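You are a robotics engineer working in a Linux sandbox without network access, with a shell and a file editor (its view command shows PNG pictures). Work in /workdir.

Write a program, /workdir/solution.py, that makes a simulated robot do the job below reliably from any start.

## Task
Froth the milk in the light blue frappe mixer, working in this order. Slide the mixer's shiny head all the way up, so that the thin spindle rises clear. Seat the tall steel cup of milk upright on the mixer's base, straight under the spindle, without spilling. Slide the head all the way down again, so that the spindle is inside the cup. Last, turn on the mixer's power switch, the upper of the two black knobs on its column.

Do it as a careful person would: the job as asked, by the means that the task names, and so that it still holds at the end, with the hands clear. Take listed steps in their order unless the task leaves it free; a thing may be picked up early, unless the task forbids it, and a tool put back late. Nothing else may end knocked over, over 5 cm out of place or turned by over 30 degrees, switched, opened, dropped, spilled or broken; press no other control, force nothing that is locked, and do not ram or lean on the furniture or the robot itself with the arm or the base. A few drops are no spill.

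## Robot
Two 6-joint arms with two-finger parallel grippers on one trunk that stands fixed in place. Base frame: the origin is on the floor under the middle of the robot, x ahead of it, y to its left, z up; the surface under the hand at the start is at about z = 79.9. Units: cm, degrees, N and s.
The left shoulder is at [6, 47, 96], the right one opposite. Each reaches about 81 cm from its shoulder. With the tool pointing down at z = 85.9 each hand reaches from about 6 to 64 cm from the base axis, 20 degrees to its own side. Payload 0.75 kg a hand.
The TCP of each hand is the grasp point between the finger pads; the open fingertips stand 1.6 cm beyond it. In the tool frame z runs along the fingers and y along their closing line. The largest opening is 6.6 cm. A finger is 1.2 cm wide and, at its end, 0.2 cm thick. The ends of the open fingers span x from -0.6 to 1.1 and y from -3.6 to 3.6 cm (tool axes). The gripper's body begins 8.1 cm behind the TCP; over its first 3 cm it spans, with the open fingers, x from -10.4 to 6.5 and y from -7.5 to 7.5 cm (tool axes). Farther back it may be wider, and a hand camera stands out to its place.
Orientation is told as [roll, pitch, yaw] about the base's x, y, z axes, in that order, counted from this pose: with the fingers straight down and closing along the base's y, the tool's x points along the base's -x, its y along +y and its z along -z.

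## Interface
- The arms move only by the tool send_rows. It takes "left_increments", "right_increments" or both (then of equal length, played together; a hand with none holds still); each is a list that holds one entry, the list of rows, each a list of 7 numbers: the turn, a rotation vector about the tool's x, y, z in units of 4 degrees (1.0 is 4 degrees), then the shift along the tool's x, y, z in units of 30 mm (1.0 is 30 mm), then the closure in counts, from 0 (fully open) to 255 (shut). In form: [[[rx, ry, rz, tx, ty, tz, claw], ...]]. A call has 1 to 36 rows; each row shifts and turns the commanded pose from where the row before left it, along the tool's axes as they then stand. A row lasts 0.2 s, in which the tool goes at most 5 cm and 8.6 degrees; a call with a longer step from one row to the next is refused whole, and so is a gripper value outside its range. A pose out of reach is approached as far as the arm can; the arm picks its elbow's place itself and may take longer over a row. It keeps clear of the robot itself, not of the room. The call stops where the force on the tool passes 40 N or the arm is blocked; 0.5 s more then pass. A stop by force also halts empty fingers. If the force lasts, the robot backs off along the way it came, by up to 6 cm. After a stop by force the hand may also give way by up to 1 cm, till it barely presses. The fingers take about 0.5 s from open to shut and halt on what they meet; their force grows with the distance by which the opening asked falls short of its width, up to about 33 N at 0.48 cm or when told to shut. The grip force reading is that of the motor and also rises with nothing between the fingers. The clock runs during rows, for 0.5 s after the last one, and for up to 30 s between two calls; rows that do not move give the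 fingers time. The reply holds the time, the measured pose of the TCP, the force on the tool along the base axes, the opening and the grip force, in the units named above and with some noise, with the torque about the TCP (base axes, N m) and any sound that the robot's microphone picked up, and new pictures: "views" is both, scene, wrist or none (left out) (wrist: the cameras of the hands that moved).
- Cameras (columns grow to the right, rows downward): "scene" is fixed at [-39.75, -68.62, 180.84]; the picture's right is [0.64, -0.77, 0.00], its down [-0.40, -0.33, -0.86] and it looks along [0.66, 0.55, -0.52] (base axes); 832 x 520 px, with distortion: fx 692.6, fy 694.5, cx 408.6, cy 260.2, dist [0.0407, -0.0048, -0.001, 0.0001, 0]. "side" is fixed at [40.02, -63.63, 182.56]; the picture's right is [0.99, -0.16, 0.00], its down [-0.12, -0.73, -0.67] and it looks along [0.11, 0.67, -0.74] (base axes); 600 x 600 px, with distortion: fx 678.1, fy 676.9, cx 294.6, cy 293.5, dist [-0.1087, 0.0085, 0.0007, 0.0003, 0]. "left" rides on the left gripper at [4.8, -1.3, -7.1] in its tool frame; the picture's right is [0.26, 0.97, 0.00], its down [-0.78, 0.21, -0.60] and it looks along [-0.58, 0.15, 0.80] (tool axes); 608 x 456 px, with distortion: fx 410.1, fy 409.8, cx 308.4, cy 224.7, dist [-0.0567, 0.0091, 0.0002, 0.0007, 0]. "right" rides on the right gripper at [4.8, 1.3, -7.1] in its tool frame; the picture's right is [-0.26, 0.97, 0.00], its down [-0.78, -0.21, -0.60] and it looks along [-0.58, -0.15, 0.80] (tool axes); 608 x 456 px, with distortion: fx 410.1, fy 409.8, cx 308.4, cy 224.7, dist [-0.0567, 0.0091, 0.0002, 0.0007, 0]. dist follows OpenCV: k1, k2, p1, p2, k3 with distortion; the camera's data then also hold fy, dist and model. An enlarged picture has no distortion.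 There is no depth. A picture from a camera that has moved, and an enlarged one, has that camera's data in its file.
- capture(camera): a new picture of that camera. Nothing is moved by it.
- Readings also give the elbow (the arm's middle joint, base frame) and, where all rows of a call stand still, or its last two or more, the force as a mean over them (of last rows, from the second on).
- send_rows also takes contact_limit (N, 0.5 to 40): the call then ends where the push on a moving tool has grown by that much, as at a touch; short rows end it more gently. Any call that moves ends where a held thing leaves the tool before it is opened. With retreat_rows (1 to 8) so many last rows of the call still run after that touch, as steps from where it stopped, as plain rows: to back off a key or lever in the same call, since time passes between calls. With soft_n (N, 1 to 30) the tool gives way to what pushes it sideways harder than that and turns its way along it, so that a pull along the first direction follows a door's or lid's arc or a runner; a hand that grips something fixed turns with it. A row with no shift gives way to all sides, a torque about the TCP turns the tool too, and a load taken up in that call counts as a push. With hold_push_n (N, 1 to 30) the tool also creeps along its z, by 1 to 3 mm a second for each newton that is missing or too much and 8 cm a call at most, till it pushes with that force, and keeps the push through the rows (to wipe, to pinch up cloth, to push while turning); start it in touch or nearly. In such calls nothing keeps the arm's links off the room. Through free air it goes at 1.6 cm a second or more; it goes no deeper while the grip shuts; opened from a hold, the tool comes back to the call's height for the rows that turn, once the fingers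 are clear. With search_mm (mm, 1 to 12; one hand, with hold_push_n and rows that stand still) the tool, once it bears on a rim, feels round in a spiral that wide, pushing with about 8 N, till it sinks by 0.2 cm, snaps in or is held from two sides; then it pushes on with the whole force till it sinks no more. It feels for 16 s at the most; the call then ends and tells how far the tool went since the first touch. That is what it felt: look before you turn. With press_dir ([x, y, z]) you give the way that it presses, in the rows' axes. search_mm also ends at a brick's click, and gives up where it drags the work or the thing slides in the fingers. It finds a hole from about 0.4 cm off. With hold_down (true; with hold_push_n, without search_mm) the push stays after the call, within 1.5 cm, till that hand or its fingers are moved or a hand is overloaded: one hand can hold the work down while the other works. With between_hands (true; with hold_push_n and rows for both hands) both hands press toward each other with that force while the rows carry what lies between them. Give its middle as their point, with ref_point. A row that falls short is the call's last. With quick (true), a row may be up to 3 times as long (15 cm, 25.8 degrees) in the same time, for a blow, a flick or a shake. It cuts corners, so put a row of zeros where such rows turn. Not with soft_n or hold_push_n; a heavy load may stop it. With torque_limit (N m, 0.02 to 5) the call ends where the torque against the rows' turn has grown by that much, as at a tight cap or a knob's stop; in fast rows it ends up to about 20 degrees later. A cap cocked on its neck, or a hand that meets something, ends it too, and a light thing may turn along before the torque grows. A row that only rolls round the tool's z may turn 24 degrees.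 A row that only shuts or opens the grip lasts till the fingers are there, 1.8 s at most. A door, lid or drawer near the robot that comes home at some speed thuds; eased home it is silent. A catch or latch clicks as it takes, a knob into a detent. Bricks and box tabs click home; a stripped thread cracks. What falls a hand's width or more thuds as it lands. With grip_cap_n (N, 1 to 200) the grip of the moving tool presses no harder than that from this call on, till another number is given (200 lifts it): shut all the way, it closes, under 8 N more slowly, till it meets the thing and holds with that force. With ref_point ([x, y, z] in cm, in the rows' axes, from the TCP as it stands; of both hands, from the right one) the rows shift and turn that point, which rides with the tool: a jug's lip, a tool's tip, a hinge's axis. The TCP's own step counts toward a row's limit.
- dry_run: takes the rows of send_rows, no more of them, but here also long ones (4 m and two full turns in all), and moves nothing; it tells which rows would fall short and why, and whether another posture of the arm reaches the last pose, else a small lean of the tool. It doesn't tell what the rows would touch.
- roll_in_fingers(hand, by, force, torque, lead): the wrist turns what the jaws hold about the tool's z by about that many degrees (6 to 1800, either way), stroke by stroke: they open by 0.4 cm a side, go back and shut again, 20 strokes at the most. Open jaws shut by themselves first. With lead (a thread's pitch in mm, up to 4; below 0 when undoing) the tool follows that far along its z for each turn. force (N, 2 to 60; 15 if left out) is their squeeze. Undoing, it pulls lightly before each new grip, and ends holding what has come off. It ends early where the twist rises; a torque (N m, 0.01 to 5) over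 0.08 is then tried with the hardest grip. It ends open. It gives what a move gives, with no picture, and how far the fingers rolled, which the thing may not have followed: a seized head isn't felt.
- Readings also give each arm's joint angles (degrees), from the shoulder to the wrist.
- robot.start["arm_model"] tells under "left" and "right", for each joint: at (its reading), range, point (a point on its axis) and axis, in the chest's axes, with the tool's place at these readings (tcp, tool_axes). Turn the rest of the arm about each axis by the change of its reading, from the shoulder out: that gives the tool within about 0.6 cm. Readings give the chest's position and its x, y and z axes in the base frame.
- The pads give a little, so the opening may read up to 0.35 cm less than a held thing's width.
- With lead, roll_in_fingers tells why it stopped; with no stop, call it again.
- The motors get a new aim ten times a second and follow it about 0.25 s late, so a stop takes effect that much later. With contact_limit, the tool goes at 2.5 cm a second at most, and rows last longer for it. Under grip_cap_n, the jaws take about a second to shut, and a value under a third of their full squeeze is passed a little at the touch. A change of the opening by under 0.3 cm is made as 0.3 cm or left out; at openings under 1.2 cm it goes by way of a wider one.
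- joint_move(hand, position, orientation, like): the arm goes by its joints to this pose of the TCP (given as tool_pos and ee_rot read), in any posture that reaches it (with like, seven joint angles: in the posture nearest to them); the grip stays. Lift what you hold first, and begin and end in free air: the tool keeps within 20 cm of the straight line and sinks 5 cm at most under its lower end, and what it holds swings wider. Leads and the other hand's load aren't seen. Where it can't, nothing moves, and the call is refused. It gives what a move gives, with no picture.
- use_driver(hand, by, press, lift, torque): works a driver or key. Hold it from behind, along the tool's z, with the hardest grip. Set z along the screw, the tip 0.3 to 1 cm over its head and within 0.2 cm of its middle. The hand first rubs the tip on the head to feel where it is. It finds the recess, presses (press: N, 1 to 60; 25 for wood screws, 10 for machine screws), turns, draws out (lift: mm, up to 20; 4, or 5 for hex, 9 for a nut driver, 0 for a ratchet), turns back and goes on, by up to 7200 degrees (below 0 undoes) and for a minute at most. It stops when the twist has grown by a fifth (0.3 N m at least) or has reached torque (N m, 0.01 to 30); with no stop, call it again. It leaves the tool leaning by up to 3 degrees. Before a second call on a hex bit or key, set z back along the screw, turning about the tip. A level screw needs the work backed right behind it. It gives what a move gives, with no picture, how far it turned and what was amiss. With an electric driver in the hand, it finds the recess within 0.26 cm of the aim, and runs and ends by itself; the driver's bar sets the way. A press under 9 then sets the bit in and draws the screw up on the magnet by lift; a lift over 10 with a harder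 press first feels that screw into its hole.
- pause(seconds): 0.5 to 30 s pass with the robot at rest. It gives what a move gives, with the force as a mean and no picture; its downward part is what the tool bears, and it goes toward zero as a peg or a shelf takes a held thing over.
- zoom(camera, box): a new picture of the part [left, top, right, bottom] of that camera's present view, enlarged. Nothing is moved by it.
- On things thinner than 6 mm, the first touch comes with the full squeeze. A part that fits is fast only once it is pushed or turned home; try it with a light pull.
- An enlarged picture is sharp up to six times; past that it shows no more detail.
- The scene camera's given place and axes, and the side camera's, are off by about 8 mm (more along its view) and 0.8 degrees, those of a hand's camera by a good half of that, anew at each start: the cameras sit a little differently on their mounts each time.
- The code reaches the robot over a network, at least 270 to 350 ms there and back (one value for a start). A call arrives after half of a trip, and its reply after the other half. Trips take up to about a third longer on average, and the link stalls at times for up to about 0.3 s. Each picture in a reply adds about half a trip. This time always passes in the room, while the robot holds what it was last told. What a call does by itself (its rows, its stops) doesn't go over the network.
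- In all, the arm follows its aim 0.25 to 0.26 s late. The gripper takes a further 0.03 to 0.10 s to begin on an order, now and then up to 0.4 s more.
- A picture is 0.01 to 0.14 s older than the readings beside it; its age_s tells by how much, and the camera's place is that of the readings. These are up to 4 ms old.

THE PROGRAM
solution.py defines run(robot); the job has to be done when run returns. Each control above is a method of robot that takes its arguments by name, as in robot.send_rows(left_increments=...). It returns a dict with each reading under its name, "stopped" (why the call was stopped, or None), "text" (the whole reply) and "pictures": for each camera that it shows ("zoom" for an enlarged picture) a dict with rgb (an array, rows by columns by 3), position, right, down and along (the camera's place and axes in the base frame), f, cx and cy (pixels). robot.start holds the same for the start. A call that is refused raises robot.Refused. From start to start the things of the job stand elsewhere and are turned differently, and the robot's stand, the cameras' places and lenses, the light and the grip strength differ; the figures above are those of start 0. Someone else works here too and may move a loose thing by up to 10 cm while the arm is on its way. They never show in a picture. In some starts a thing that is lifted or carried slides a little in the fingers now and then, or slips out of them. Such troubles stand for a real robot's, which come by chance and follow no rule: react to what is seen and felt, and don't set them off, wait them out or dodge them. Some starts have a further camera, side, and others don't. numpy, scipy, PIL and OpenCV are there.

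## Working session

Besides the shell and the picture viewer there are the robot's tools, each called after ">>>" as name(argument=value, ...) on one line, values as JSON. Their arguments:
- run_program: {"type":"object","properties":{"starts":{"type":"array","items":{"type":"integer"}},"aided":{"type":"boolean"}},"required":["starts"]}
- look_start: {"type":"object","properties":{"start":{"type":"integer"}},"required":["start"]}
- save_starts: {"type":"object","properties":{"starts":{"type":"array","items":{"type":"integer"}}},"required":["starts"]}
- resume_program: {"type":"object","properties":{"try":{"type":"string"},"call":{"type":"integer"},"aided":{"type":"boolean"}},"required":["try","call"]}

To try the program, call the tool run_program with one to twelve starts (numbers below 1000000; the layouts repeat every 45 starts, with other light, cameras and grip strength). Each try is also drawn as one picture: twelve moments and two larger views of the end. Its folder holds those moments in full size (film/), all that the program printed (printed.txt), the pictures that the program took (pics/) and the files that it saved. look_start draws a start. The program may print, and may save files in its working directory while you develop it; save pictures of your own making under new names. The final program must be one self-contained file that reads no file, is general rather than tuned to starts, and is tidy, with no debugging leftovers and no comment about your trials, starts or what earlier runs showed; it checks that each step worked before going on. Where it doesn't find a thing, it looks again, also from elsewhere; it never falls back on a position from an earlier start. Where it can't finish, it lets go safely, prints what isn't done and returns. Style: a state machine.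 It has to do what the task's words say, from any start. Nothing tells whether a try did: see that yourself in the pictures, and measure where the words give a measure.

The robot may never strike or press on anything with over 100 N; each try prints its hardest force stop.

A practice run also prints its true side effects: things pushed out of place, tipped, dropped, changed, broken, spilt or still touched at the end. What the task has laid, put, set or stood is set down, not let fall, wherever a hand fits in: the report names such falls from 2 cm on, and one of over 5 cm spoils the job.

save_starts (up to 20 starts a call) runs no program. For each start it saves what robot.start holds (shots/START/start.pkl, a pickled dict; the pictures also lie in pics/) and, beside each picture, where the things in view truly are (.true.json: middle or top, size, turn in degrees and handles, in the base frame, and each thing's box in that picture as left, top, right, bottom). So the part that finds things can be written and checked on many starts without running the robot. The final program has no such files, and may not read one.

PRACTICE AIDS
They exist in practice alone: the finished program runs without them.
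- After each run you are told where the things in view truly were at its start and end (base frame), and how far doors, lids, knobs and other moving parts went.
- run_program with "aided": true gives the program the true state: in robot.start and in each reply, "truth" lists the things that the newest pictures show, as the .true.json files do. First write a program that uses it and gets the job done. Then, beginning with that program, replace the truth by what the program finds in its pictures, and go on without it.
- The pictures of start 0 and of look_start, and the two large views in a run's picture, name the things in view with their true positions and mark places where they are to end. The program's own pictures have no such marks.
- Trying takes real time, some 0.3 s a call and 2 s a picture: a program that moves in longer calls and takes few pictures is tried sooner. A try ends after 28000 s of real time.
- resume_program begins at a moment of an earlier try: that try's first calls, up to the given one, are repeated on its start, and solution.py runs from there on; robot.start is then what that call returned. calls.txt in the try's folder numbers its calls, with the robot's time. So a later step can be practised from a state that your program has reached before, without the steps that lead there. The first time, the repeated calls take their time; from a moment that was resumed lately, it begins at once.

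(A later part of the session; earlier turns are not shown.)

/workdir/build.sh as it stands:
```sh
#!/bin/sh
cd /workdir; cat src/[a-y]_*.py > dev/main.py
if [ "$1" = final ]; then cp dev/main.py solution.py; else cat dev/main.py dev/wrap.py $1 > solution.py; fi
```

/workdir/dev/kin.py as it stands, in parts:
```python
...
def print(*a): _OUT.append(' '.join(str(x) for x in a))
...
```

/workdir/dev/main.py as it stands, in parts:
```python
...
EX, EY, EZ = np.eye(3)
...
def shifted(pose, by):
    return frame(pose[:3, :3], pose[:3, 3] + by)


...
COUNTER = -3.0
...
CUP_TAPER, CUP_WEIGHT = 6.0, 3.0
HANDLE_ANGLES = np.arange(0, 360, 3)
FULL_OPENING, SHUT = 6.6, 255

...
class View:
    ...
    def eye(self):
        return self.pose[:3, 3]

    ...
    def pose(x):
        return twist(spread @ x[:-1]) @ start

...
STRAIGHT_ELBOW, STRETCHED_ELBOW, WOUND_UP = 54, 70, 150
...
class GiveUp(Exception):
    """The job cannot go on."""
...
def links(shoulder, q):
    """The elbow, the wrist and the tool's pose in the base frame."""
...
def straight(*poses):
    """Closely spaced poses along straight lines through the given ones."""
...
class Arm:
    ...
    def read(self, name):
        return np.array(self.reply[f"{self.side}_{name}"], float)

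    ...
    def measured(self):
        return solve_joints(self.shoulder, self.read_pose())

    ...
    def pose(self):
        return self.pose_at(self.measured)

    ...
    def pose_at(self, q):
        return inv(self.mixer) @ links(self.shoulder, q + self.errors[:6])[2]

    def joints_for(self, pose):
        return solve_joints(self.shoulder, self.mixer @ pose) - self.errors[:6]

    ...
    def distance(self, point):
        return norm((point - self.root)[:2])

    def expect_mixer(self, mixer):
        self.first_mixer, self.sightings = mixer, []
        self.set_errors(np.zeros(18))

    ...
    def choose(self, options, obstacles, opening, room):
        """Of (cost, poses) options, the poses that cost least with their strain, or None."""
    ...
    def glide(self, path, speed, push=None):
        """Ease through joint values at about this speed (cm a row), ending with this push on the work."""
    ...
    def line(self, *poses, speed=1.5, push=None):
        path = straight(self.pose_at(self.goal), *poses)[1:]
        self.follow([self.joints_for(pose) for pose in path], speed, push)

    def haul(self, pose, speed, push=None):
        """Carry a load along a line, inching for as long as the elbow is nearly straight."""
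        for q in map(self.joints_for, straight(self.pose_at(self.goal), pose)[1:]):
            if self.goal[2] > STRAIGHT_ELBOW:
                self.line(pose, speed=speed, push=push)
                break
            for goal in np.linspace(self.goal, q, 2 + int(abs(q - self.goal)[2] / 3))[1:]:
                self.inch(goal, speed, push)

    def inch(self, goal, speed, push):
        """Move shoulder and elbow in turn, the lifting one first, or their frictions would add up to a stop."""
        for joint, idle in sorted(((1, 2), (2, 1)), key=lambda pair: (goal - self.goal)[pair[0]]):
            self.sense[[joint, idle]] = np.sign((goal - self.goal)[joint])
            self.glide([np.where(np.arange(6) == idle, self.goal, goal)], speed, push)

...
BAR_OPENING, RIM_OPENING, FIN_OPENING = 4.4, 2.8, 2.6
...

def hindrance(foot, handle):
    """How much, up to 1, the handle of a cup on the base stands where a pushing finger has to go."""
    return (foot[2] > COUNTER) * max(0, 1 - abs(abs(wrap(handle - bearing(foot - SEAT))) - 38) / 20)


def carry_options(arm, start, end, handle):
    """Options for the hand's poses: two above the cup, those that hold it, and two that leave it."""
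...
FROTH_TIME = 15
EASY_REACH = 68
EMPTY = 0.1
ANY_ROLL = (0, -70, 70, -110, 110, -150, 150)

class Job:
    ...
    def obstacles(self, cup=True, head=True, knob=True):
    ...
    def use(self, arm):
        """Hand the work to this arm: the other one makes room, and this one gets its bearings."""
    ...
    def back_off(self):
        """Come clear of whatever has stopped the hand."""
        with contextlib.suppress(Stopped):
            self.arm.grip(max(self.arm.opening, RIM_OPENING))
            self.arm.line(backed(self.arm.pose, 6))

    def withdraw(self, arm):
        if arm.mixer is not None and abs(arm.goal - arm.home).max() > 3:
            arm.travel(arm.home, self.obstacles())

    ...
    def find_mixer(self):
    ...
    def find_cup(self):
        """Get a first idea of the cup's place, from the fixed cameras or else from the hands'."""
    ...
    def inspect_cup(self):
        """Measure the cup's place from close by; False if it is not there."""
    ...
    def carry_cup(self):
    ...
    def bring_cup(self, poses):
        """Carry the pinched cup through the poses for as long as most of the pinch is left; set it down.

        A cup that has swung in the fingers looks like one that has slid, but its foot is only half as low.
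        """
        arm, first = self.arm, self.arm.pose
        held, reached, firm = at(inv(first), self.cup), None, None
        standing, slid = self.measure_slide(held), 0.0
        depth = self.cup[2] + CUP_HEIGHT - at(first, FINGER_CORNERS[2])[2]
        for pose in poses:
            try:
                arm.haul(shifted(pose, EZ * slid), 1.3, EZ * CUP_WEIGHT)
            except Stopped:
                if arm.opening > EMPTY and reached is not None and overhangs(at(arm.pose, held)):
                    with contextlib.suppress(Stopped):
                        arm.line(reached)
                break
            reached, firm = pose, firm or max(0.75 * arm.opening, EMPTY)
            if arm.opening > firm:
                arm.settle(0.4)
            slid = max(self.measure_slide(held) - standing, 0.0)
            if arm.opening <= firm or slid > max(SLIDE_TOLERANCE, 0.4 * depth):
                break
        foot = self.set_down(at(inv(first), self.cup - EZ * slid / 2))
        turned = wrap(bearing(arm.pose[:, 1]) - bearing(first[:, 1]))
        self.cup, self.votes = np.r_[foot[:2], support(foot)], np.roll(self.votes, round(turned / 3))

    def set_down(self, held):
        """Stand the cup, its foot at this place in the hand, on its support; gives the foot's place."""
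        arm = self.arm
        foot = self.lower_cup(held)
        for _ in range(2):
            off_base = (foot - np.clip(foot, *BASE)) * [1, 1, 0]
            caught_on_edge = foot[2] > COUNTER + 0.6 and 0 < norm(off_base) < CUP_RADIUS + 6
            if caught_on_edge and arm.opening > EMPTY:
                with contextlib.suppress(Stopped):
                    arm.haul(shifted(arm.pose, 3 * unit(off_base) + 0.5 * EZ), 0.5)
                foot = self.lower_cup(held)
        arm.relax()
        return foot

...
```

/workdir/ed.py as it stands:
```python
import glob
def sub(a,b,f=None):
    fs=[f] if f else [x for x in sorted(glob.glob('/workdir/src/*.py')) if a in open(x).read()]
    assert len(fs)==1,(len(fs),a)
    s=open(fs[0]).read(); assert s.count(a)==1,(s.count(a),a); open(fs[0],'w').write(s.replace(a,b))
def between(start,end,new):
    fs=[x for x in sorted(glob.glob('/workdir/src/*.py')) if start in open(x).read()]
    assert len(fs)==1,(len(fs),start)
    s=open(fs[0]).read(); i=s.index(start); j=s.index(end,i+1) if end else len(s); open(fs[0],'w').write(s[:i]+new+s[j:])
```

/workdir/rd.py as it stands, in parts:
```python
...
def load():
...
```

```bash
cd /workdir && python3 - <<'E'
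from ed import *
sub("Move shoulder and elbow in turn, the lifting one first, or their frictions would add up to a stop.","Move shoulder and elbow in turn, the lifting one first, so that their frictions don't add up.")
sub("foot[2] > COUNTER + 0.6 and","foot[2] > COUNTER + 1 and")
E
./build.sh; awk 'length>110' dev/main.py; sed -n 1,60p sim.py
```

```text
import os; os.environ['OMP_NUM_THREADS']=os.environ['OPENBLAS_NUM_THREADS']='1'
from off import *
import main, time, io, multiprocessing as mp
def one(n):
    s=n%10000; j=fake(s); rng=np.random.default_rng(n); W=dict(cup=j.cup.copy(),h=j.handle,lift=0,knob=0); log=[]; t0=time.process_time()
    if n>=100000:
        while True:
            M=frame(turn(EZ,rng.uniform(-7,7)),[rng.uniform(60,72),rng.uniform(-40,40),rng.uniform(82,84)])
            for a in j.arms: a.expect_mixer(M)
            if min(norm(a.root-POWER_KNOB) for a in j.arms)<80.5 and min(a.distance(W['cup']) for a in j.arms)<72: break
        log.append('')
    where='M%s y%d '%(j.arm.mixer[:2,3].round(),bearing(j.arm.mixer[:,0])); log=[]
    if 100000>n>=10000:
        while True:
            c=W['cup']+heading(rng.uniform(0,360))*rng.uniform(3,10)
            if np.maximum(BASE[0]-c,c-BASE[1])[:2].max()>4.5 and c[0]>-33 and (c[1]<33 or c[0]<-19): break
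        W['cup']=c; W['h']=rng.uniform(0,360)
    first=W['cup'].copy(); h0=W['h']
    j.cup=None; j.votes[:]=0
    class A(Arm):
        measured=property(lambda a:a.goal)
        opening=property(lambda a:FULL_OPENING*(1-a.claw/255) or W['w'])
        def send(a,c): pass
        def read(a,name): return np.zeros(3)
        def look(a,s): a.sightings.append(0)
        def glance(a): pass
        def follow(a,path,speed,push=None):
            if speed==3.5:
                g=min(a.clearance(q,a.ob,a.opening) for q in path)
                if g<0.5: k=np.argmin([a.clearance(q,a.ob,a.opening) for q in path]); log.append('%s<%s %.1f at %d/%d ob%d %s'%(sys._getframe(3).f_code.co_name,sys._getframe(4).f_code.co_name,g,k,len(path),np.argmin([a.clearance(path[k],o[None],a.opening) for o in a.ob]),a.pose_at(path[k])[:3,3].round()))
            elif a.claw==255 and W['w']==0.5: W['q2']=min(W.get('q2',99),min(q[2] for q in path))
            a.goal=np.array(path[-1])
        def travel(a,goal,ob): a.ob=ob; Arm.travel(a,goal,ob)
    for a in j.arms:
        a.__class__=A; e=np.zeros(18); e[:6]=rng.normal(size=6)*JOINT_ERRORS; a.set_errors(e)
    def votes(v,f): return 8*np.exp(-(wrap(HANDLE_ANGLES-W['h'])/8)**2)
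    main.rim_drop=lambda v,p,f:(0.7,0.1); main.find_cups=lambda *a:[(0.8,W['cup'])]; main.handle_votes=votes; main.head_lift=lambda v:(0.6,W['lift']); main.knob_angle=lambda v:(150,W['knob'])
    class J(Job):
        def find_mixer(j): j.use(j.nearest_arm(POWER_KNOB)); return State.RAISE_HEAD
        def cup_searches(j,l): yield None,None
        def slide_head(j,e): W['w']=1.4; return Job.slide_head(j,e)
        def pull_bar(j,end):
            a=j.arm; low=a.pose[:3,3]-EZ*j.lift
            for l in np.linspace(j.lift,end,7)[1:]: a.goal=levered(a,a.goal,low+EZ*l)
            j.lift=W["lift"]=end; return True
        def carry_cup(j): W['w']=0.5; return Job.carry_cup(j)
        def bring_cup(j,p): Job.bring_cup(j,p); W['cup'],W['h']=j.cup,j.handle; W['way']=W.get('way','')+j.arm.side[0]+'%d'%round(np.degrees(np.arcsin(-p[0][2,2])))
        def seat_cup(j): r=Job.seat_cup(j); W['cup']=j.cup; return r
        def switch_on(j): W['w']=1.4; r=Job.switch_on(j); return r
        def roll_fin(j,*p): Job.roll_fin(j,*p); W['knob']=90
        def sweep_fin(j,*p): Job.sweep_fin(j,*p); W['knob']=90 if W['knob'] else 55; W['way']+='s'
    j.__class__=J; out=io.StringIO()
    with contextlib.redirect_stdout(out): j.run()
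    o=out.getvalue()
    return n,o.startswith('Done'),where+'%d cup %s h%d %s q2 %d %.0fs %s %s'%(n,first[:2].round(),h0,W.get('way'),W.get('q2',0),time.process_time()-t0,log,'' if o.startswith('Done') else o[:70]),bool(log) or W.get('q2',99)<46
if __name__=='__main__':
    R=mp.Pool(int(os.cpu_count())).map(one,eval(sys.argv[1],dict(ALL=sorted(map(int,os.listdir('shots'))))),1)
    for n,ok,t,warn in R:
        if not ok or warn or len(sys.argv)>2: print(t)
    print(sum(r[1] for r in R),'of',len(R))
```

>>> run_program(starts=[2028,3], aided=true)

```text
start 2028: the program ran to its end; ended at 480 s after 235 calls; force stops 10, the hardest at 40 N; side effects: none; picture: runs/062_start2028/film.png
truly, at the start (base frame, cm): mixer head middle [61.8, -4.3, 107.5], slid to 12.0 (shut 0.0, open 12.0); tall mixer cup middle [64.6, 11.9, 86.4], turned -58.0 degrees; mixer cup stand top [60.8, -4.4, 83.6], turned -88.0 degrees; power switch of the frappe mixer middle [70.0, -13.6, 106.1], turned to 0.0 degrees (shut 0.0, open 90.0); juicer cover middle [47.6, 51.0, 118.1], turned to 0.0 degrees (shut 0.0, open 95.0); sparkling water key middle [51.7, -47.7, 115.1], slid to -0.0 (shut 0.0, open 0.4); still water key middle [51.3, -37.7, 115.1], slid to -0.0 (shut 0.0, open 0.4); juicer start key middle [47.7, 48.3, 132.6], slid to -0.0 (shut 0.0, open 0.4); power switch of the orange juicer middle [47.3, 37.2, 132.6], turned to 90.0 degrees (shut 0.0, open 90.0); right squeezing drum middle [57.8, 44.6, 119.6], turned to -0.0 degrees (shut 0.0, open 360.0); left squeezing drum middle [57.3, 58.6, 119.6], turned to -0.0 degrees (shut 0.0, open 360.0); peel drawer middle [53.6, 61.4, 89.1], slid to 0.0 (shut 0.0, open 11.0); power switch of the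 cream whipper middle [54.0, -78.1, 100.6], turned to 90.0 degrees (shut 0.0, open 90.0); white-lidded ginseng canister middle [28.1, 80.7, 88.8], turned -88.0 degrees
truly, at the end (base frame, cm): mixer head middle [61.8, -4.3, 119.5], slid to 0.0 (shut 0.0, open 12.0); tall mixer cup middle [72.8, 10.5, 86.5], turned -100.0 degrees; mixer cup stand top [60.8, -4.4, 83.6], turned -88.0 degrees; power switch of the frappe mixer middle [70.0, -13.6, 106.1], turned to 0.0 degrees (shut 0.0, open 90.0); juicer cover middle [47.6, 51.0, 118.1], turned to 0.0 degrees (shut 0.0, open 95.0); sparkling water key middle [51.7, -47.7, 115.1], slid to -0.0 (shut 0.0, open 0.4); still water key middle [51.3, -37.7, 115.1], slid to -0.0 (shut 0.0, open 0.4); juicer start key middle [47.7, 48.3, 132.6], slid to -0.0 (shut 0.0, open 0.4); power switch of the orange juicer middle [47.3, 37.2, 132.6], turned to 90.0 degrees (shut 0.0, open 90.0); right squeezing drum middle [57.8, 44.6, 119.6], turned to -0.0 degrees (shut 0.0, open 360.0); left squeezing drum middle [57.3, 58.6, 119.6], turned to -0.0 degrees (shut 0.0, open 360.0); peel drawer middle [53.6, 61.4, 89.1], slid to 0.0 (shut 0.0, open 11.0); power switch of the cream whipper middle [54.0, -78.1, 100.6], turned to 90.0 degrees (shut 0.0, open 90.0); white-lidded ginseng canister middle [28.1, 80.7, 88.8], turned -88.0 degrees
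truly, parts that move: mixer head slides from 0 (shut) to 120 (open) mm: 120 at the start, -0 to 120 on the way, 0 at the end; power switch of the frappe mixer turns from 0 (shut) to 90 (open) degrees: 0 at the start, 0 to 0 on the way, 0 at the end; juicer cover turns from 0 (shut) to 95 (open) degrees: 0 at the start, 0 to 0 on the way, 0 at the end; sparkling water key slides from 0 (shut) to 4 (open) mm: -0 at the start, -0 to -0 on the way, -0 at the end; still water key slides from 0 (shut) to 4 (open) mm: -0 at the start, -0 to -0 on the way, -0 at the end; juicer start key slides from 0 (shut) to 4 (open) mm: -0 at the start, -0 to -0 on the way, -0 at the end; power switch of the orange juicer turns from 0 (shut) to 90 (open) degrees: 90 at the start, 90 to 90 on the way, 90 at the end; right squeezing drum turns from 0 (shut) to 360 (open) degrees: -0 at the start, -0 to -0 on the way, -0 at the end
Could not put the cup on the base: the cup is out of reach. Not done: put the cup on the base, seat the cup under the spindle, lower the head, turn on the power, let the milk froth.
[1, 1, 1, 9, 0, 0, 0, 0, 0] stops 11

start 3: the program ran to its end; ended at 343 s after 154 calls; force stops 0; side effects: none; picture: runs/062_start3/film.png
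truly, at the start (base frame, cm): mixer head middle [61.8, -4.3, 106.8], slid to 12.0 (shut 0.0, open 12.0); tall mixer cup middle [64.6, 11.9, 85.7], turned -58.0 degrees; mixer cup stand top [60.8, -4.4, 82.9], turned -88.0 degrees; power switch of the frappe mixer middle [70.0, -13.6, 105.4], turned to 0.0 degrees (shut 0.0, open 90.0); juicer cover middle [47.6, 51.0, 117.4], turned to 0.0 degrees (shut 0.0, open 95.0); sparkling water key middle [51.7, -47.7, 114.4], slid to -0.0 (shut 0.0, open 0.4); still water key middle [51.3, -37.7, 114.4], slid to -0.0 (shut 0.0, open 0.4); juicer start key middle [47.7, 48.3, 131.9], slid to -0.0 (shut 0.0, open 0.4); power switch of the orange juicer middle [47.3, 37.2, 131.9], turned to 90.0 degrees (shut 0.0, open 90.0); right squeezing drum middle [57.8, 44.6, 118.9], turned to -0.0 degrees (shut 0.0, open 360.0); left squeezing drum middle [57.3, 58.6, 118.9], turned to -0.0 degrees (shut 0.0, open 360.0); soda gas valve middle [66.9, -58.2, 113.9], turned to 0.0 degrees (shut 0.0, open 180.0); peel drawer middle [53.6, 61.4, 88.4], slid to 0.0 (shut 0.0, open 11.0); power switch of the cream whipper middle [54.0, -78.1, 99.9], turned to 90.0 degrees (shut 0.0, open 90.0); white-lidded ginseng canister middle [28.1, 80.7, 88.1], turned -88.0 degrees
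truly, at the end (base frame, cm): mixer head middle [61.8, -4.3, 106.8], slid to 12.0 (shut 0.0, open 12.0); tall mixer cup middle [62.1, -3.1, 88.7], turned -141.0 degrees; power switch of the frappe mixer middle [70.0, -13.6, 105.4], turned to 90.0 degrees (shut 0.0, open 90.0); juicer cover middle [47.6, 51.0, 117.4], turned to 0.0 degrees (shut 0.0, open 95.0); sparkling water key middle [51.7, -47.7, 114.4], slid to -0.0 (shut 0.0, open 0.4); still water key middle [51.3, -37.7, 114.4], slid to -0.0 (shut 0.0, open 0.4); juicer start key middle [47.7, 48.3, 131.9], slid to -0.0 (shut 0.0, open 0.4); power switch of the orange juicer middle [47.3, 37.2, 131.9], turned to 90.0 degrees (shut 0.0, open 90.0); right squeezing drum middle [57.8, 44.6, 118.9], turned to -0.0 degrees (shut 0.0, open 360.0); left squeezing drum middle [57.3, 58.6, 118.9], turned to -0.0 degrees (shut 0.0, open 360.0); soda gas valve middle [66.9, -58.2, 113.9], turned to 0.0 degrees (shut 0.0, open 180.0); peel drawer middle [53.6, 61.4, 88.4], slid to 0.0 (shut 0.0, open 11.0); power switch of the cream whipper middle [54.0, -78.1, 99.9], turned to 90.0 degrees (shut 0.0, open 90.0); white-lidded ginseng canister middle [28.1, 80.7, 88.1], turned -88.0 degrees
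truly, parts that move: mixer head slides from 0 (shut) to 120 (open) mm: 120 at the start, -0 to 120 on the way, 120 at the end; power switch of the frappe mixer turns from 0 (shut) to 90 (open) degrees: 0 at the start, 0 to 90 on the way, 90 at the end; juicer cover turns from 0 (shut) to 95 (open) degrees: 0 at the start, 0 to 0 on the way, 0 at the end; sparkling water key slides from 0 (shut) to 4 (open) mm: -0 at the start, -0 to -0 on the way, -0 at the end; still water key slides from 0 (shut) to 4 (open) mm: -0 at the start, -0 to -0 on the way, -0 at the end; juicer start key slides from 0 (shut) to 4 (open) mm: -0 at the start, -0 to -0 on the way, -0 at the end; power switch of the orange juicer turns from 0 (shut) to 90 (open) degrees: 90 at the start, 90 to 90 on the way, 90 at the end; right squeezing drum turns from 0 (shut) to 360 (open) degrees: -0 at the start, -0 to -0 on the way, -0 at the end
Done: the cup is seated, the head is down and the power is on.
[1, 1, 1, 2, 2, 1, 2, 1, 0] stops 0
```

```bash
cd /workdir && cat > jl.py <<'E'
import pickle,numpy as np,sys
np.set_printoptions(suppress=True,precision=1,linewidth=200)
L=pickle.load(open('runs/%s/log.pkl'%sys.argv[1],'rb')); n=0
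for e in L:
    if 'r' in e and any(k in e['tag'] for k in ('inch','haul','bring','set_down')):
        n+=1
        if int(sys.argv[2])<n<=int(sys.argv[3]):
            r=e['r']; F=np.array(r[e['side']+'_contact_force']); a=np.radians(e['q'][0])
            print(r['t'],e['tag'][:12],e['q'][1:3],'goal',(e['goal']-e['q'])[1:3],'cmd',(e['cmd']-e['q'])[1:3],'Fr %d Fz %d'%(F[:2]@[np.cos(a),np.sin(a)],F[2]),r[e['side']+'_grip_width'],(r['stopped'] or '')[:17])
E
python3 jl.py 062_start2028 0 26; echo; python3 jl.py 062_start3 0 16
```

```text
103.0 inch<haul [51.7 41.9] goal [0.7 0.4] cmd [-2.7 -0.1] Fr 24 Fz 0 0.28 
104.7 inch<haul [51.8 40.9] goal [0.4 1.3] cmd [-3.   0.8] Fr -9 Fz -9 0.28 
106.4 inch<haul [51.7 40.3] goal [0.5 0.8] cmd [-2.9  0.3] Fr -13 Fz -10 0.28 
108.2 inch<haul [51.8 39.6] goal [0.3 1.5] cmd [-3.1  1. ] Fr -9 Fz -9 0.28 
109.8 settle<bring [51.3 42.7] goal [ 0.8 -1.6] cmd [-2.6  0.7] Fr 35 Fz 1 0.28 
112.4 inch<haul [51.4 43. ] goal [ 0.9 -1.9] cmd [0.2 0.4] Fr -7 Fz 6 0.28 
114.5 inch<haul [51.4 43.2] goal [ 0.9 -0.7] cmd [0.2 1.6] Fr 26 Fz 15 0.28 
116.2 relax<set_do [51.3 43.3] goal [ 0.1 -0.1] cmd [-1.5 -0.4] Fr -21 Fz -6 0.28 
146.3 inch<haul [51.9 43.9] goal [ 0.5 -0.7] cmd [-2.9 -0.9] Fr -6 Fz -12 0.56 
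148.0 inch<haul [51.9 43.3] goal [ 0.3 -0.2] cmd [-3.  -0.4] Fr 23 Fz -5 0.56 
149.7 inch<haul [52.  42.8] goal [ 0.2 -0.7] cmd [-3.1 -0.8] Fr -4 Fz -12 0.56 
151.5 inch<haul [52.  42.7] goal [-0.  -0.6] cmd [-3.4 -0.7] Fr 17 Fz -9 0.56 
154.2 inch<haul [49.9 42.1] goal [0. 0.] cmd [-1.5 -0. ] Fr -1 Fz 0 0.0 stopped in row 5 
155.8 relax<set_do [49.9 42.1] goal [ 0. -0.] cmd [-1.5 -0.1] Fr -12 Fz 0 0.0 
189.5 inch<haul [50.2 48.2] goal [-0.5  0.7] cmd [-3.8 -0.7] Fr -5 Fz -11 0.59 
191.2 inch<haul [50.1 47.9] goal [-1.1  0.9] cmd [-4.4 -0.5] Fr 4 Fz -11 0.53 
192.9 settle<bring [50.2 47.1] goal [-1.2  1.7] cmd [-4.4 -1.1] Fr 0 Fz -13 0.53 
194.6 settle<bring [50.2 46. ] goal [-1.1  2.8] cmd [-4.4 -0.8] Fr 3 Fz -11 0.53 
197.1 inch<haul [50.2 45.3] goal [-2.2  3.5] cmd [-5.5 -0.1] Fr 4 Fz -13 0.53 
199.0 inch<haul [50.2 47.8] goal [-2.2  3.1] cmd [-3.2  0.2] Fr 26 Fz 0 0.53 
200.9 inch<haul [50.1 47.3] goal [0. 0.] cmd [-1.6  0. ] Fr -11 Fz -2 0.53 stopped in row 5 
202.6 line<bring_c [50.1 48.3] goal [-1.   0.5] cmd [-4.3  0.7] Fr 38 Fz -5 0.53 
204.2 inch<haul [50.  48.5] goal [-0.7  0.3] cmd [-1.7  0.5] Fr 8 Fz 4 0.53 
206.1 inch<haul [50.  49.1] goal [-0.7  0.3] cmd [-1.7  0.5] Fr 24 Fz 6 0.53 
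207.8 relax<set_do [50. 49.] goal [-0.   0.1] cmd [-1.6  0. ] Fr -28 Fz -3 0.53 
239.8 inch<haul [51.3 48.1] goal [-0.2  0.2] cmd [-3.7 -0.9] Fr -4 Fz -11 0.49 

105.0 inch<haul [52.6 43.8] goal [ 0.1 -0.4] cmd [-3.1 -0.8] Fr 17 Fz -7 0.71 
106.7 inch<haul [52.5 43.6] goal [-0.1 -0.1] cmd [-3.3 -0.5] Fr -2 Fz -11 0.68 
108.3 inch<haul [52.5 42.6] goal [-0.2 -0.2] cmd [-3.4 -0.6] Fr -3 Fz -11 0.48 
109.9 inch<haul [52.4 42.6] goal [-0.3 -0.2] cmd [-3.5 -0.6] Fr -1 Fz -12 0.48 
111.6 settle<bring [52.5 41.7] goal [-0.4  0.7] cmd [-3.6 -0.5] Fr 0 Fz -12 0.48 
114.0 inch<haul [51. 42.] goal [-0.1  0.4] cmd [-3.3 -0.7] Fr -1 Fz -12 0.48 
115.8 inch<haul [51.  44.9] goal [-0.2 -0. ] cmd [-0.8 -0.5] Fr 15 Fz 1 0.48 
117.8 inch<haul [50.  43.7] goal [-0.5  1.2] cmd [-3.7  0. ] Fr 20 Fz -6 0.48 
119.6 inch<haul [50.  47.5] goal [-0.5 -0.1] cmd [-1.1 -0.6] Fr 1 Fz -2 0.48 
121.5 inch<haul [48.3 47.2] goal [-0.1  0.2] cmd [-3.3 -1. ] Fr 0 Fz -11 0.48 
123.3 inch<haul [48.4 49.3] goal [-0.2  0.5] cmd [-0.8  0.1] Fr 7 Fz 1 0.48 
125.1 inch<haul [47.3 49.3] goal [-0.2  0.5] cmd [-3.3 -0.7] Fr 9 Fz -9 0.48 
127.0 inch<haul [47.4 51.4] goal [-0.3  0.5] cmd [-0.9  0. ] Fr 9 Fz 2 0.48 
128.9 inch<haul [46.3 50.7] goal [-0.4  1.2] cmd [-3.5  0. ] Fr 23 Fz -5 0.48 
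130.7 inch<haul [46.3 54. ] goal [-0.3 -0.1] cmd [-0.9 -0.6] Fr 14 Fz 1 0.48 
132.6 inch<haul [44.7 53.7] goal [0.2 0.2] cmd [-2.9 -0.9] Fr 8 Fz -9 0.48 
```

```bash
cd /workdir && python3 - <<'E'
import pickle,numpy as np,re
np.set_printoptions(suppress=True,precision=2,linewidth=200)
L=pickle.load(open('runs/062_start2028/log.pkl','rb'))
calls={l.split()[1]:l.split()[0] for l in open('runs/062_start2028/calls.txt')}
S={}
for e in L:
    if 'r' in e and e['tag']=='grip<carry_cup' and e['r']['left_grip_width']<1.5:
        t='%.1f'%e['r']['t']; print(calls.get(t),t,e['q'],e['r']['left_tool_pos'],e['r']['left_grip_width']); S[float(t)]=(e['cmd'].round(4).tolist(),e['goal'].round(4).tolist(),e['sense'].tolist())
open('dev/y1.py','w').write('''
_ST=%r
def body(job):
    a=job.arms[0]; a.finger_mount=np.eye(4); a.expect_mixer(np.eye(4)); a.claw=255
    cmd,goal,sense=map(np.array,_ST[min(_ST,key=lambda t:abs(t-job.robot.start['t']))])
    a.command=links(a.shoulder,cmd)[2]; a.goal=a.measured; a.sense=sense
    def cup(tag):
        T={t['name']:t for t in job.robot.capture(camera='left')['truth']}; c=T.get('tall mixer cup',{})
        print(tag,a.pose[:3,3].round(1),a.measured[1:3].round(1),a.read('contact_force').round(),a.opening,c.get('centre'),c.get('tilt'))
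    cup('start'); p=a.pose
    for d in DS:
        try: a.glide([a.joints_for(x) for x in straight(a.pose_at(a.goal),shifted(p,-d*EX))[1:]],SPEED,PUSH*EZ); cup(d)
        except Stopped as e: cup(str(e)[:17])
'''%S)
E
echo "DS,SPEED,PUSH=(10,),0.8,0" > dev/y2.py; ./build.sh "dev/y1.py dev/y2.py"
```

```text
50 100.6 [-33.38  52.56  42.7   -4.47  44.63  -9.29] [64.03, 7.46, 91.5] 0.77
72 144.0 [-33.75  52.01  44.7   -4.13  38.85  -9.48] [64.63, 6.73, 92.01] 0.59
93 187.2 [-29.86  50.28  49.07 -27.34  38.18  23.52] [64.07, 7.11, 92.32] 0.59
119 237.5 [-29.56  51.38  48.83 -32.43  33.31  27.4 ] [65.28, 6.6, 92.66] 0.56
143 285.5 [-29.82  53.18  45.66 -31.84  34.15  25.86] [65.63, 5.99, 92.63] 0.45
165 331.6 [-38.28  56.42  41.53  34.4   28.81 -54.95] [67.67, 5.27, 93.17] 0.24
193 387.3 [-37.44  58.69  37.5   31.72  29.64 -51.63] [68.66, 5.58, 93.02] 0.53
222 445.1 [-37.01  63.85  27.55  28.34  33.76 -47.51] [69.81, 5.5, 92.95] 0.59
```

>>> resume_program(try="062_start2028", call=50, aided=true)

```text
start 2028: the program ran to its end; ended at 107 s after 3 calls; force stops 0; side effects: mixer cup is still touched; picture: runs/063_start2028/film.png
truly, at the start (base frame, cm): mixer head middle [61.8, -4.3, 107.5], slid to 12.0 (shut 0.0, open 12.0); tall mixer cup middle [64.6, 11.9, 86.4], turned -58.0 degrees; mixer cup stand top [60.8, -4.4, 83.6], turned -88.0 degrees; power switch of the frappe mixer middle [70.0, -13.6, 106.1], turned to 0.0 degrees (shut 0.0, open 90.0); juicer cover middle [47.6, 51.0, 118.1], turned to 0.0 degrees (shut 0.0, open 95.0); sparkling water key middle [51.7, -47.7, 115.1], slid to -0.0 (shut 0.0, open 0.4); still water key middle [51.3, -37.7, 115.1], slid to -0.0 (shut 0.0, open 0.4); juicer start key middle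 [47.7, 48.3, 132.6], slid to -0.0 (shut 0.0, open 0.4); power switch of the orange juicer middle [47.3, 37.2, 132.6], turned to 90.0 degrees (shut 0.0, open 90.0); right squeezing drum middle [57.8, 44.6, 119.6], turned to -0.0 degrees (shut 0.0, open 360.0); left squeezing drum middle [57.3, 58.6, 119.6], turned to -0.0 degrees (shut 0.0, open 360.0); peel drawer middle [53.6, 61.4, 89.1], slid to 0.0 (shut 0.0, open 11.0); power switch of the cream whipper middle [54.0, -78.1, 100.6], turned to 90.0 degrees (shut 0.0, open 90.0); white-lidded ginseng canister middle [28.1, 80.7, 88.8], turned -88.0 degrees
truly, at the end (base frame, cm): mixer head middle [61.8, -4.3, 119.5], slid to 0.0 (shut 0.0, open 12.0); tall mixer cup middle [56.5, 11.6, 87.0], turned -70.0 degrees; mixer cup stand top [60.8, -4.4, 83.6], turned -88.0 degrees; power switch of the frappe mixer middle [70.0, -13.6, 106.1], turned to 0.0 degrees (shut 0.0, open 90.0); mixer spindle middle [60.8, -4.4, 103.6], turned to 0.0 degrees (shut 0.0, open 360.0); sparkling water key middle [51.7, -47.7, 115.1], slid to -0.0 (shut 0.0, open 0.4); still water key middle [51.3, -37.7, 115.1], slid to -0.0 (shut 0.0, open 0.4); mixer speed knob middle [69.9, -13.1, 99.1], turned to 0.0 degrees (shut 0.0, open 90.0); top tool drawer middle [39.4, 27.0, 61.4], slid to 0.0 (shut 0.0, open 52.0); power switch of the cream whipper middle [54.0, -78.1, 100.6], turned to 90.0 degrees (shut 0.0, open 90.0)
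truly, parts that move: mixer head slides from 0 (shut) to 120 (open) mm: 120 at the start, -0 to 120 on the way, 0 at the end; power switch of the frappe mixer turns from 0 (shut) to 90 (open) degrees: 0 at the start, 0 to 0 on the way, 0 at the end; juicer cover turns from 0 (shut) to 95 (open) degrees: 0 at the start, 0 to 0 on the way, 0 at the end; sparkling water key slides from 0 (shut) to 4 (open) mm: -0 at the start, -0 to -0 on the way, -0 at the end; still water key slides from 0 (shut) to 4 (open) mm: -0 at the start, -0 to -0 on the way, -0 at the end; juicer start key slides from 0 (shut) to 4 (open) mm: -0 at the start, -0 to -0 on the way, -0 at the end; power switch of the orange juicer turns from 0 (shut) to 90 (open) degrees: 90 at the start, 90 to 90 on the way, 90 at the end; right squeezing drum turns from 0 (shut) to 360 (open) degrees: -0 at the start, -0 to -0 on the way, -0 at the end
start [64.   7.4 91.5] [52.5 42.7] [-29.  18.   0.] 0.77 [64.4, 11.9, 86.4] 1
10 [54.1  7.2 92. ] [33. 78.] [ 18. -16.  -2.] 0.42 [56.5, 11.6, 87.0] 14
[0, 0, 0, 0, 0, 0, 0, 0, 0] stops 0
```

>>> resume_program(try="062_start2028", call=193, aided=true)

```text
start 2028: the program ran to its end; ended at 395 s after 3 calls; force stops 1, the hardest at 40 N; side effects: none; picture: runs/064_start2028/film.png
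truly, at the start (base frame, cm): mixer head middle [61.8, -4.3, 107.5], slid to 12.0 (shut 0.0, open 12.0); tall mixer cup middle [64.6, 11.9, 86.4], turned -58.0 degrees; mixer cup stand top [60.8, -4.4, 83.6], turned -88.0 degrees; power switch of the frappe mixer middle [70.0, -13.6, 106.1], turned to 0.0 degrees (shut 0.0, open 90.0); juicer cover middle [47.6, 51.0, 118.1], turned to 0.0 degrees (shut 0.0, open 95.0); sparkling water key middle [51.7, -47.7, 115.1], slid to -0.0 (shut 0.0, open 0.4); still water key middle [51.3, -37.7, 115.1], slid to -0.0 (shut 0.0, open 0.4); juicer start key middle [47.7, 48.3, 132.6], slid to -0.0 (shut 0.0, open 0.4); power switch of the orange juicer middle [47.3, 37.2, 132.6], turned to 90.0 degrees (shut 0.0, open 90.0); right squeezing drum middle [57.8, 44.6, 119.6], turned to -0.0 degrees (shut 0.0, open 360.0); left squeezing drum middle [57.3, 58.6, 119.6], turned to -0.0 degrees (shut 0.0, open 360.0); peel drawer middle [53.6, 61.4, 89.1], slid to 0.0 (shut 0.0, open 11.0); power switch of the cream whipper middle [54.0, -78.1, 100.6], turned to 90.0 degrees (shut 0.0, open 90.0); white-lidded ginseng canister middle [28.1, 80.7, 88.8], turned -88.0 degrees
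truly, at the end (base frame, cm): mixer head middle [61.8, -4.3, 119.5], slid to 0.0 (shut 0.0, open 12.0); tall mixer cup middle [69.5, 10.0, 86.4], turned -76.0 degrees; mixer cup stand top [60.8, -4.4, 83.6], turned -88.0 degrees; power switch of the frappe mixer middle [70.0, -13.6, 106.1], turned to 0.0 degrees (shut 0.0, open 90.0); sparkling water key middle [51.7, -47.7, 115.1], slid to -0.0 (shut 0.0, open 0.4); still water key middle [51.3, -37.7, 115.1], slid to -0.0 (shut 0.0, open 0.4); power switch of the orange juicer middle [47.3, 37.2, 132.6], turned to 90.0 degrees (shut 0.0, open 90.0); mixer spindle middle [60.8, -4.4, 103.6], turned to 0.0 degrees (shut 0.0, open 360.0); juicer start key middle [47.7, 48.3, 132.6], slid to -0.0 (shut 0.0, open 0.4); right squeezing drum middle [57.8, 44.6, 119.6], turned to -0.0 degrees (shut 0.0, open 360.0); power switch of the cream whipper middle [54.0, -78.1, 100.6], turned to 90.0 degrees (shut 0.0, open 90.0); juicer cover middle [47.6, 51.0, 118.1], turned to 0.0 degrees (shut 0.0, open 95.0)
truly, parts that move: mixer head slides from 0 (shut) to 120 (open) mm: 120 at the start, 0 to 120 on the way, 0 at the end; power switch of the frappe mixer turns from 0 (shut) to 90 (open) degrees: 0 at the start, 0 to 0 on the way, 0 at the end; juicer cover turns from 0 (shut) to 95 (open) degrees: 0 at the start, 0 to 0 on the way, 0 at the end; sparkling water key slides from 0 (shut) to 4 (open) mm: -0 at the start, -0 to -0 on the way, -0 at the end; still water key slides from 0 (shut) to 4 (open) mm: -0 at the start, -0 to -0 on the way, -0 at the end; juicer start key slides from 0 (shut) to 4 (open) mm: -0 at the start, -0 to -0 on the way, -0 at the end; power switch of the orange juicer turns from 0 (shut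) to 90 (open) degrees: 90 at the start, 90 to 90 on the way, 90 at the end; right squeezing drum turns from 0 (shut) to 360 (open) degrees: -0 at the start, -0 to -0 on the way, -0 at the end
start [ 64.8   4.9 115.2] [39.3 42.7] [-16.  14.  -3.] 0.0 [69.5, 10.0, 86.4] 0
10 [ 45.5   8.7 132.8] [ 1.5 79.2] [ 12. -14.   8.] 0.0 [69.5, 10.0, 86.4] 0
[0, 0, 0, 0, 0, 0, 0, 0, 0] stops 0
```

```bash
cd /workdir && python3 - <<'E'
from ed import *
between("    def haul(self, pose, speed","    def inch(self",'''    def haul(self, pose, speed, push=None):
        """Lead a load along a line, inching on if the arm stalls with its elbow nearly straight."""
        try:
            self.line(pose, speed=speed, push=push)
        except Stopped:
            if self.goal[2] > STRAIGHT_ELBOW or self.opening < EMPTY:
                raise
            for q in map(self.joints_for, straight(self.pose, pose)[1:]):
                if self.goal[2] < STRAIGHT_ELBOW:
                    for goal in np.linspace(self.goal, q, 2 + int(abs(q - self.goal)[2] / 3))[1:]:
                        self.inch(goal)
            self.line(pose, speed=speed, push=push)

''')
sub("def inch(self, goal, speed, push):","def inch(self, goal):")
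sub("self.goal, goal)], speed, push)","self.goal, goal)], 0.8)")
sub("EASY_REACH = 68\nEMPTY = 0.1\n","EASY_REACH = 68\n")
sub("FULL_OPENING, SHUT = 6.6, 255","FULL_OPENING, EMPTY, SHUT = 6.6, 0.1, 255")
sub('''        for pose in poses:
            try:
                arm.haul(shifted(pose, EZ * slid), 1.3, EZ * CUP_WEIGHT)
''','''        for pose in dragged(first, poses) if arm.goal[2] < STRAIGHT_ELBOW else poses:
            try:
                arm.haul(shifted(pose, EZ * slid), 0.8 if reached is None else 1.3, EZ * CUP_WEIGHT)
''')
sub('''def hindrance(foot, handle):''','''def dragged(grasp, poses):
    """The poses of a carry for an arm that is too far stretched to lift: the cup first slides nearer."""
    return [shifted(straight(*poses[:2])[:7][-1], (grasp - poses[0])[:3, 3]), *poses[1:]]


def hindrance(foot, handle):''')
E
cat > dev/y3.py <<'E'

def body(job):
    job.find_mixer(); job.find_cup(); arm=job.arms[0]; job.use(arm); job.inspect_cup()
    def carry(ends):
        def plan():
            for end in ends():
                poses = arm.choose(carry_options(arm, job.cup, end, job.handle), job.obstacles(cup=False), RIM_OPENING, 2)
                if poses: return arm, poses
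            raise GiveUp('no plan')
        job.plan_carry=plan
        try: job.carry_cup()
        except Stopped: job.back_off()
        if not job.inspect_cup(): job.find_cup(); job.inspect_cup()
        print(job.cup[:2].round(1),'d%.1f'%arm.distance(job.cup),sum(1 for e in _LOG if e.get('r',{}).get('stopped')),end='; ')
    for d in (70,72.5,74.5):
        spots=sorted([np.array([x,y,-3.]) for x in np.arange(-12,16,0.5) for y in (15,17)],key=lambda s:abs(arm.distance(s)-d))[:8]
        for k in range(2):
            if arm.distance(job.cup)<67: print('out',end=' '); carry(lambda:spots)
        for k in range(3):
            if arm.distance(job.cup)>=67: print('in',end=' '); carry(lambda:[job.cup*[1,0,1]+[-13,16,0]])
        print()
    job.withdraw(arm)
E
./build.sh dev/y3.py; awk 'length>110' dev/main.py
```

```text
(no output)
```

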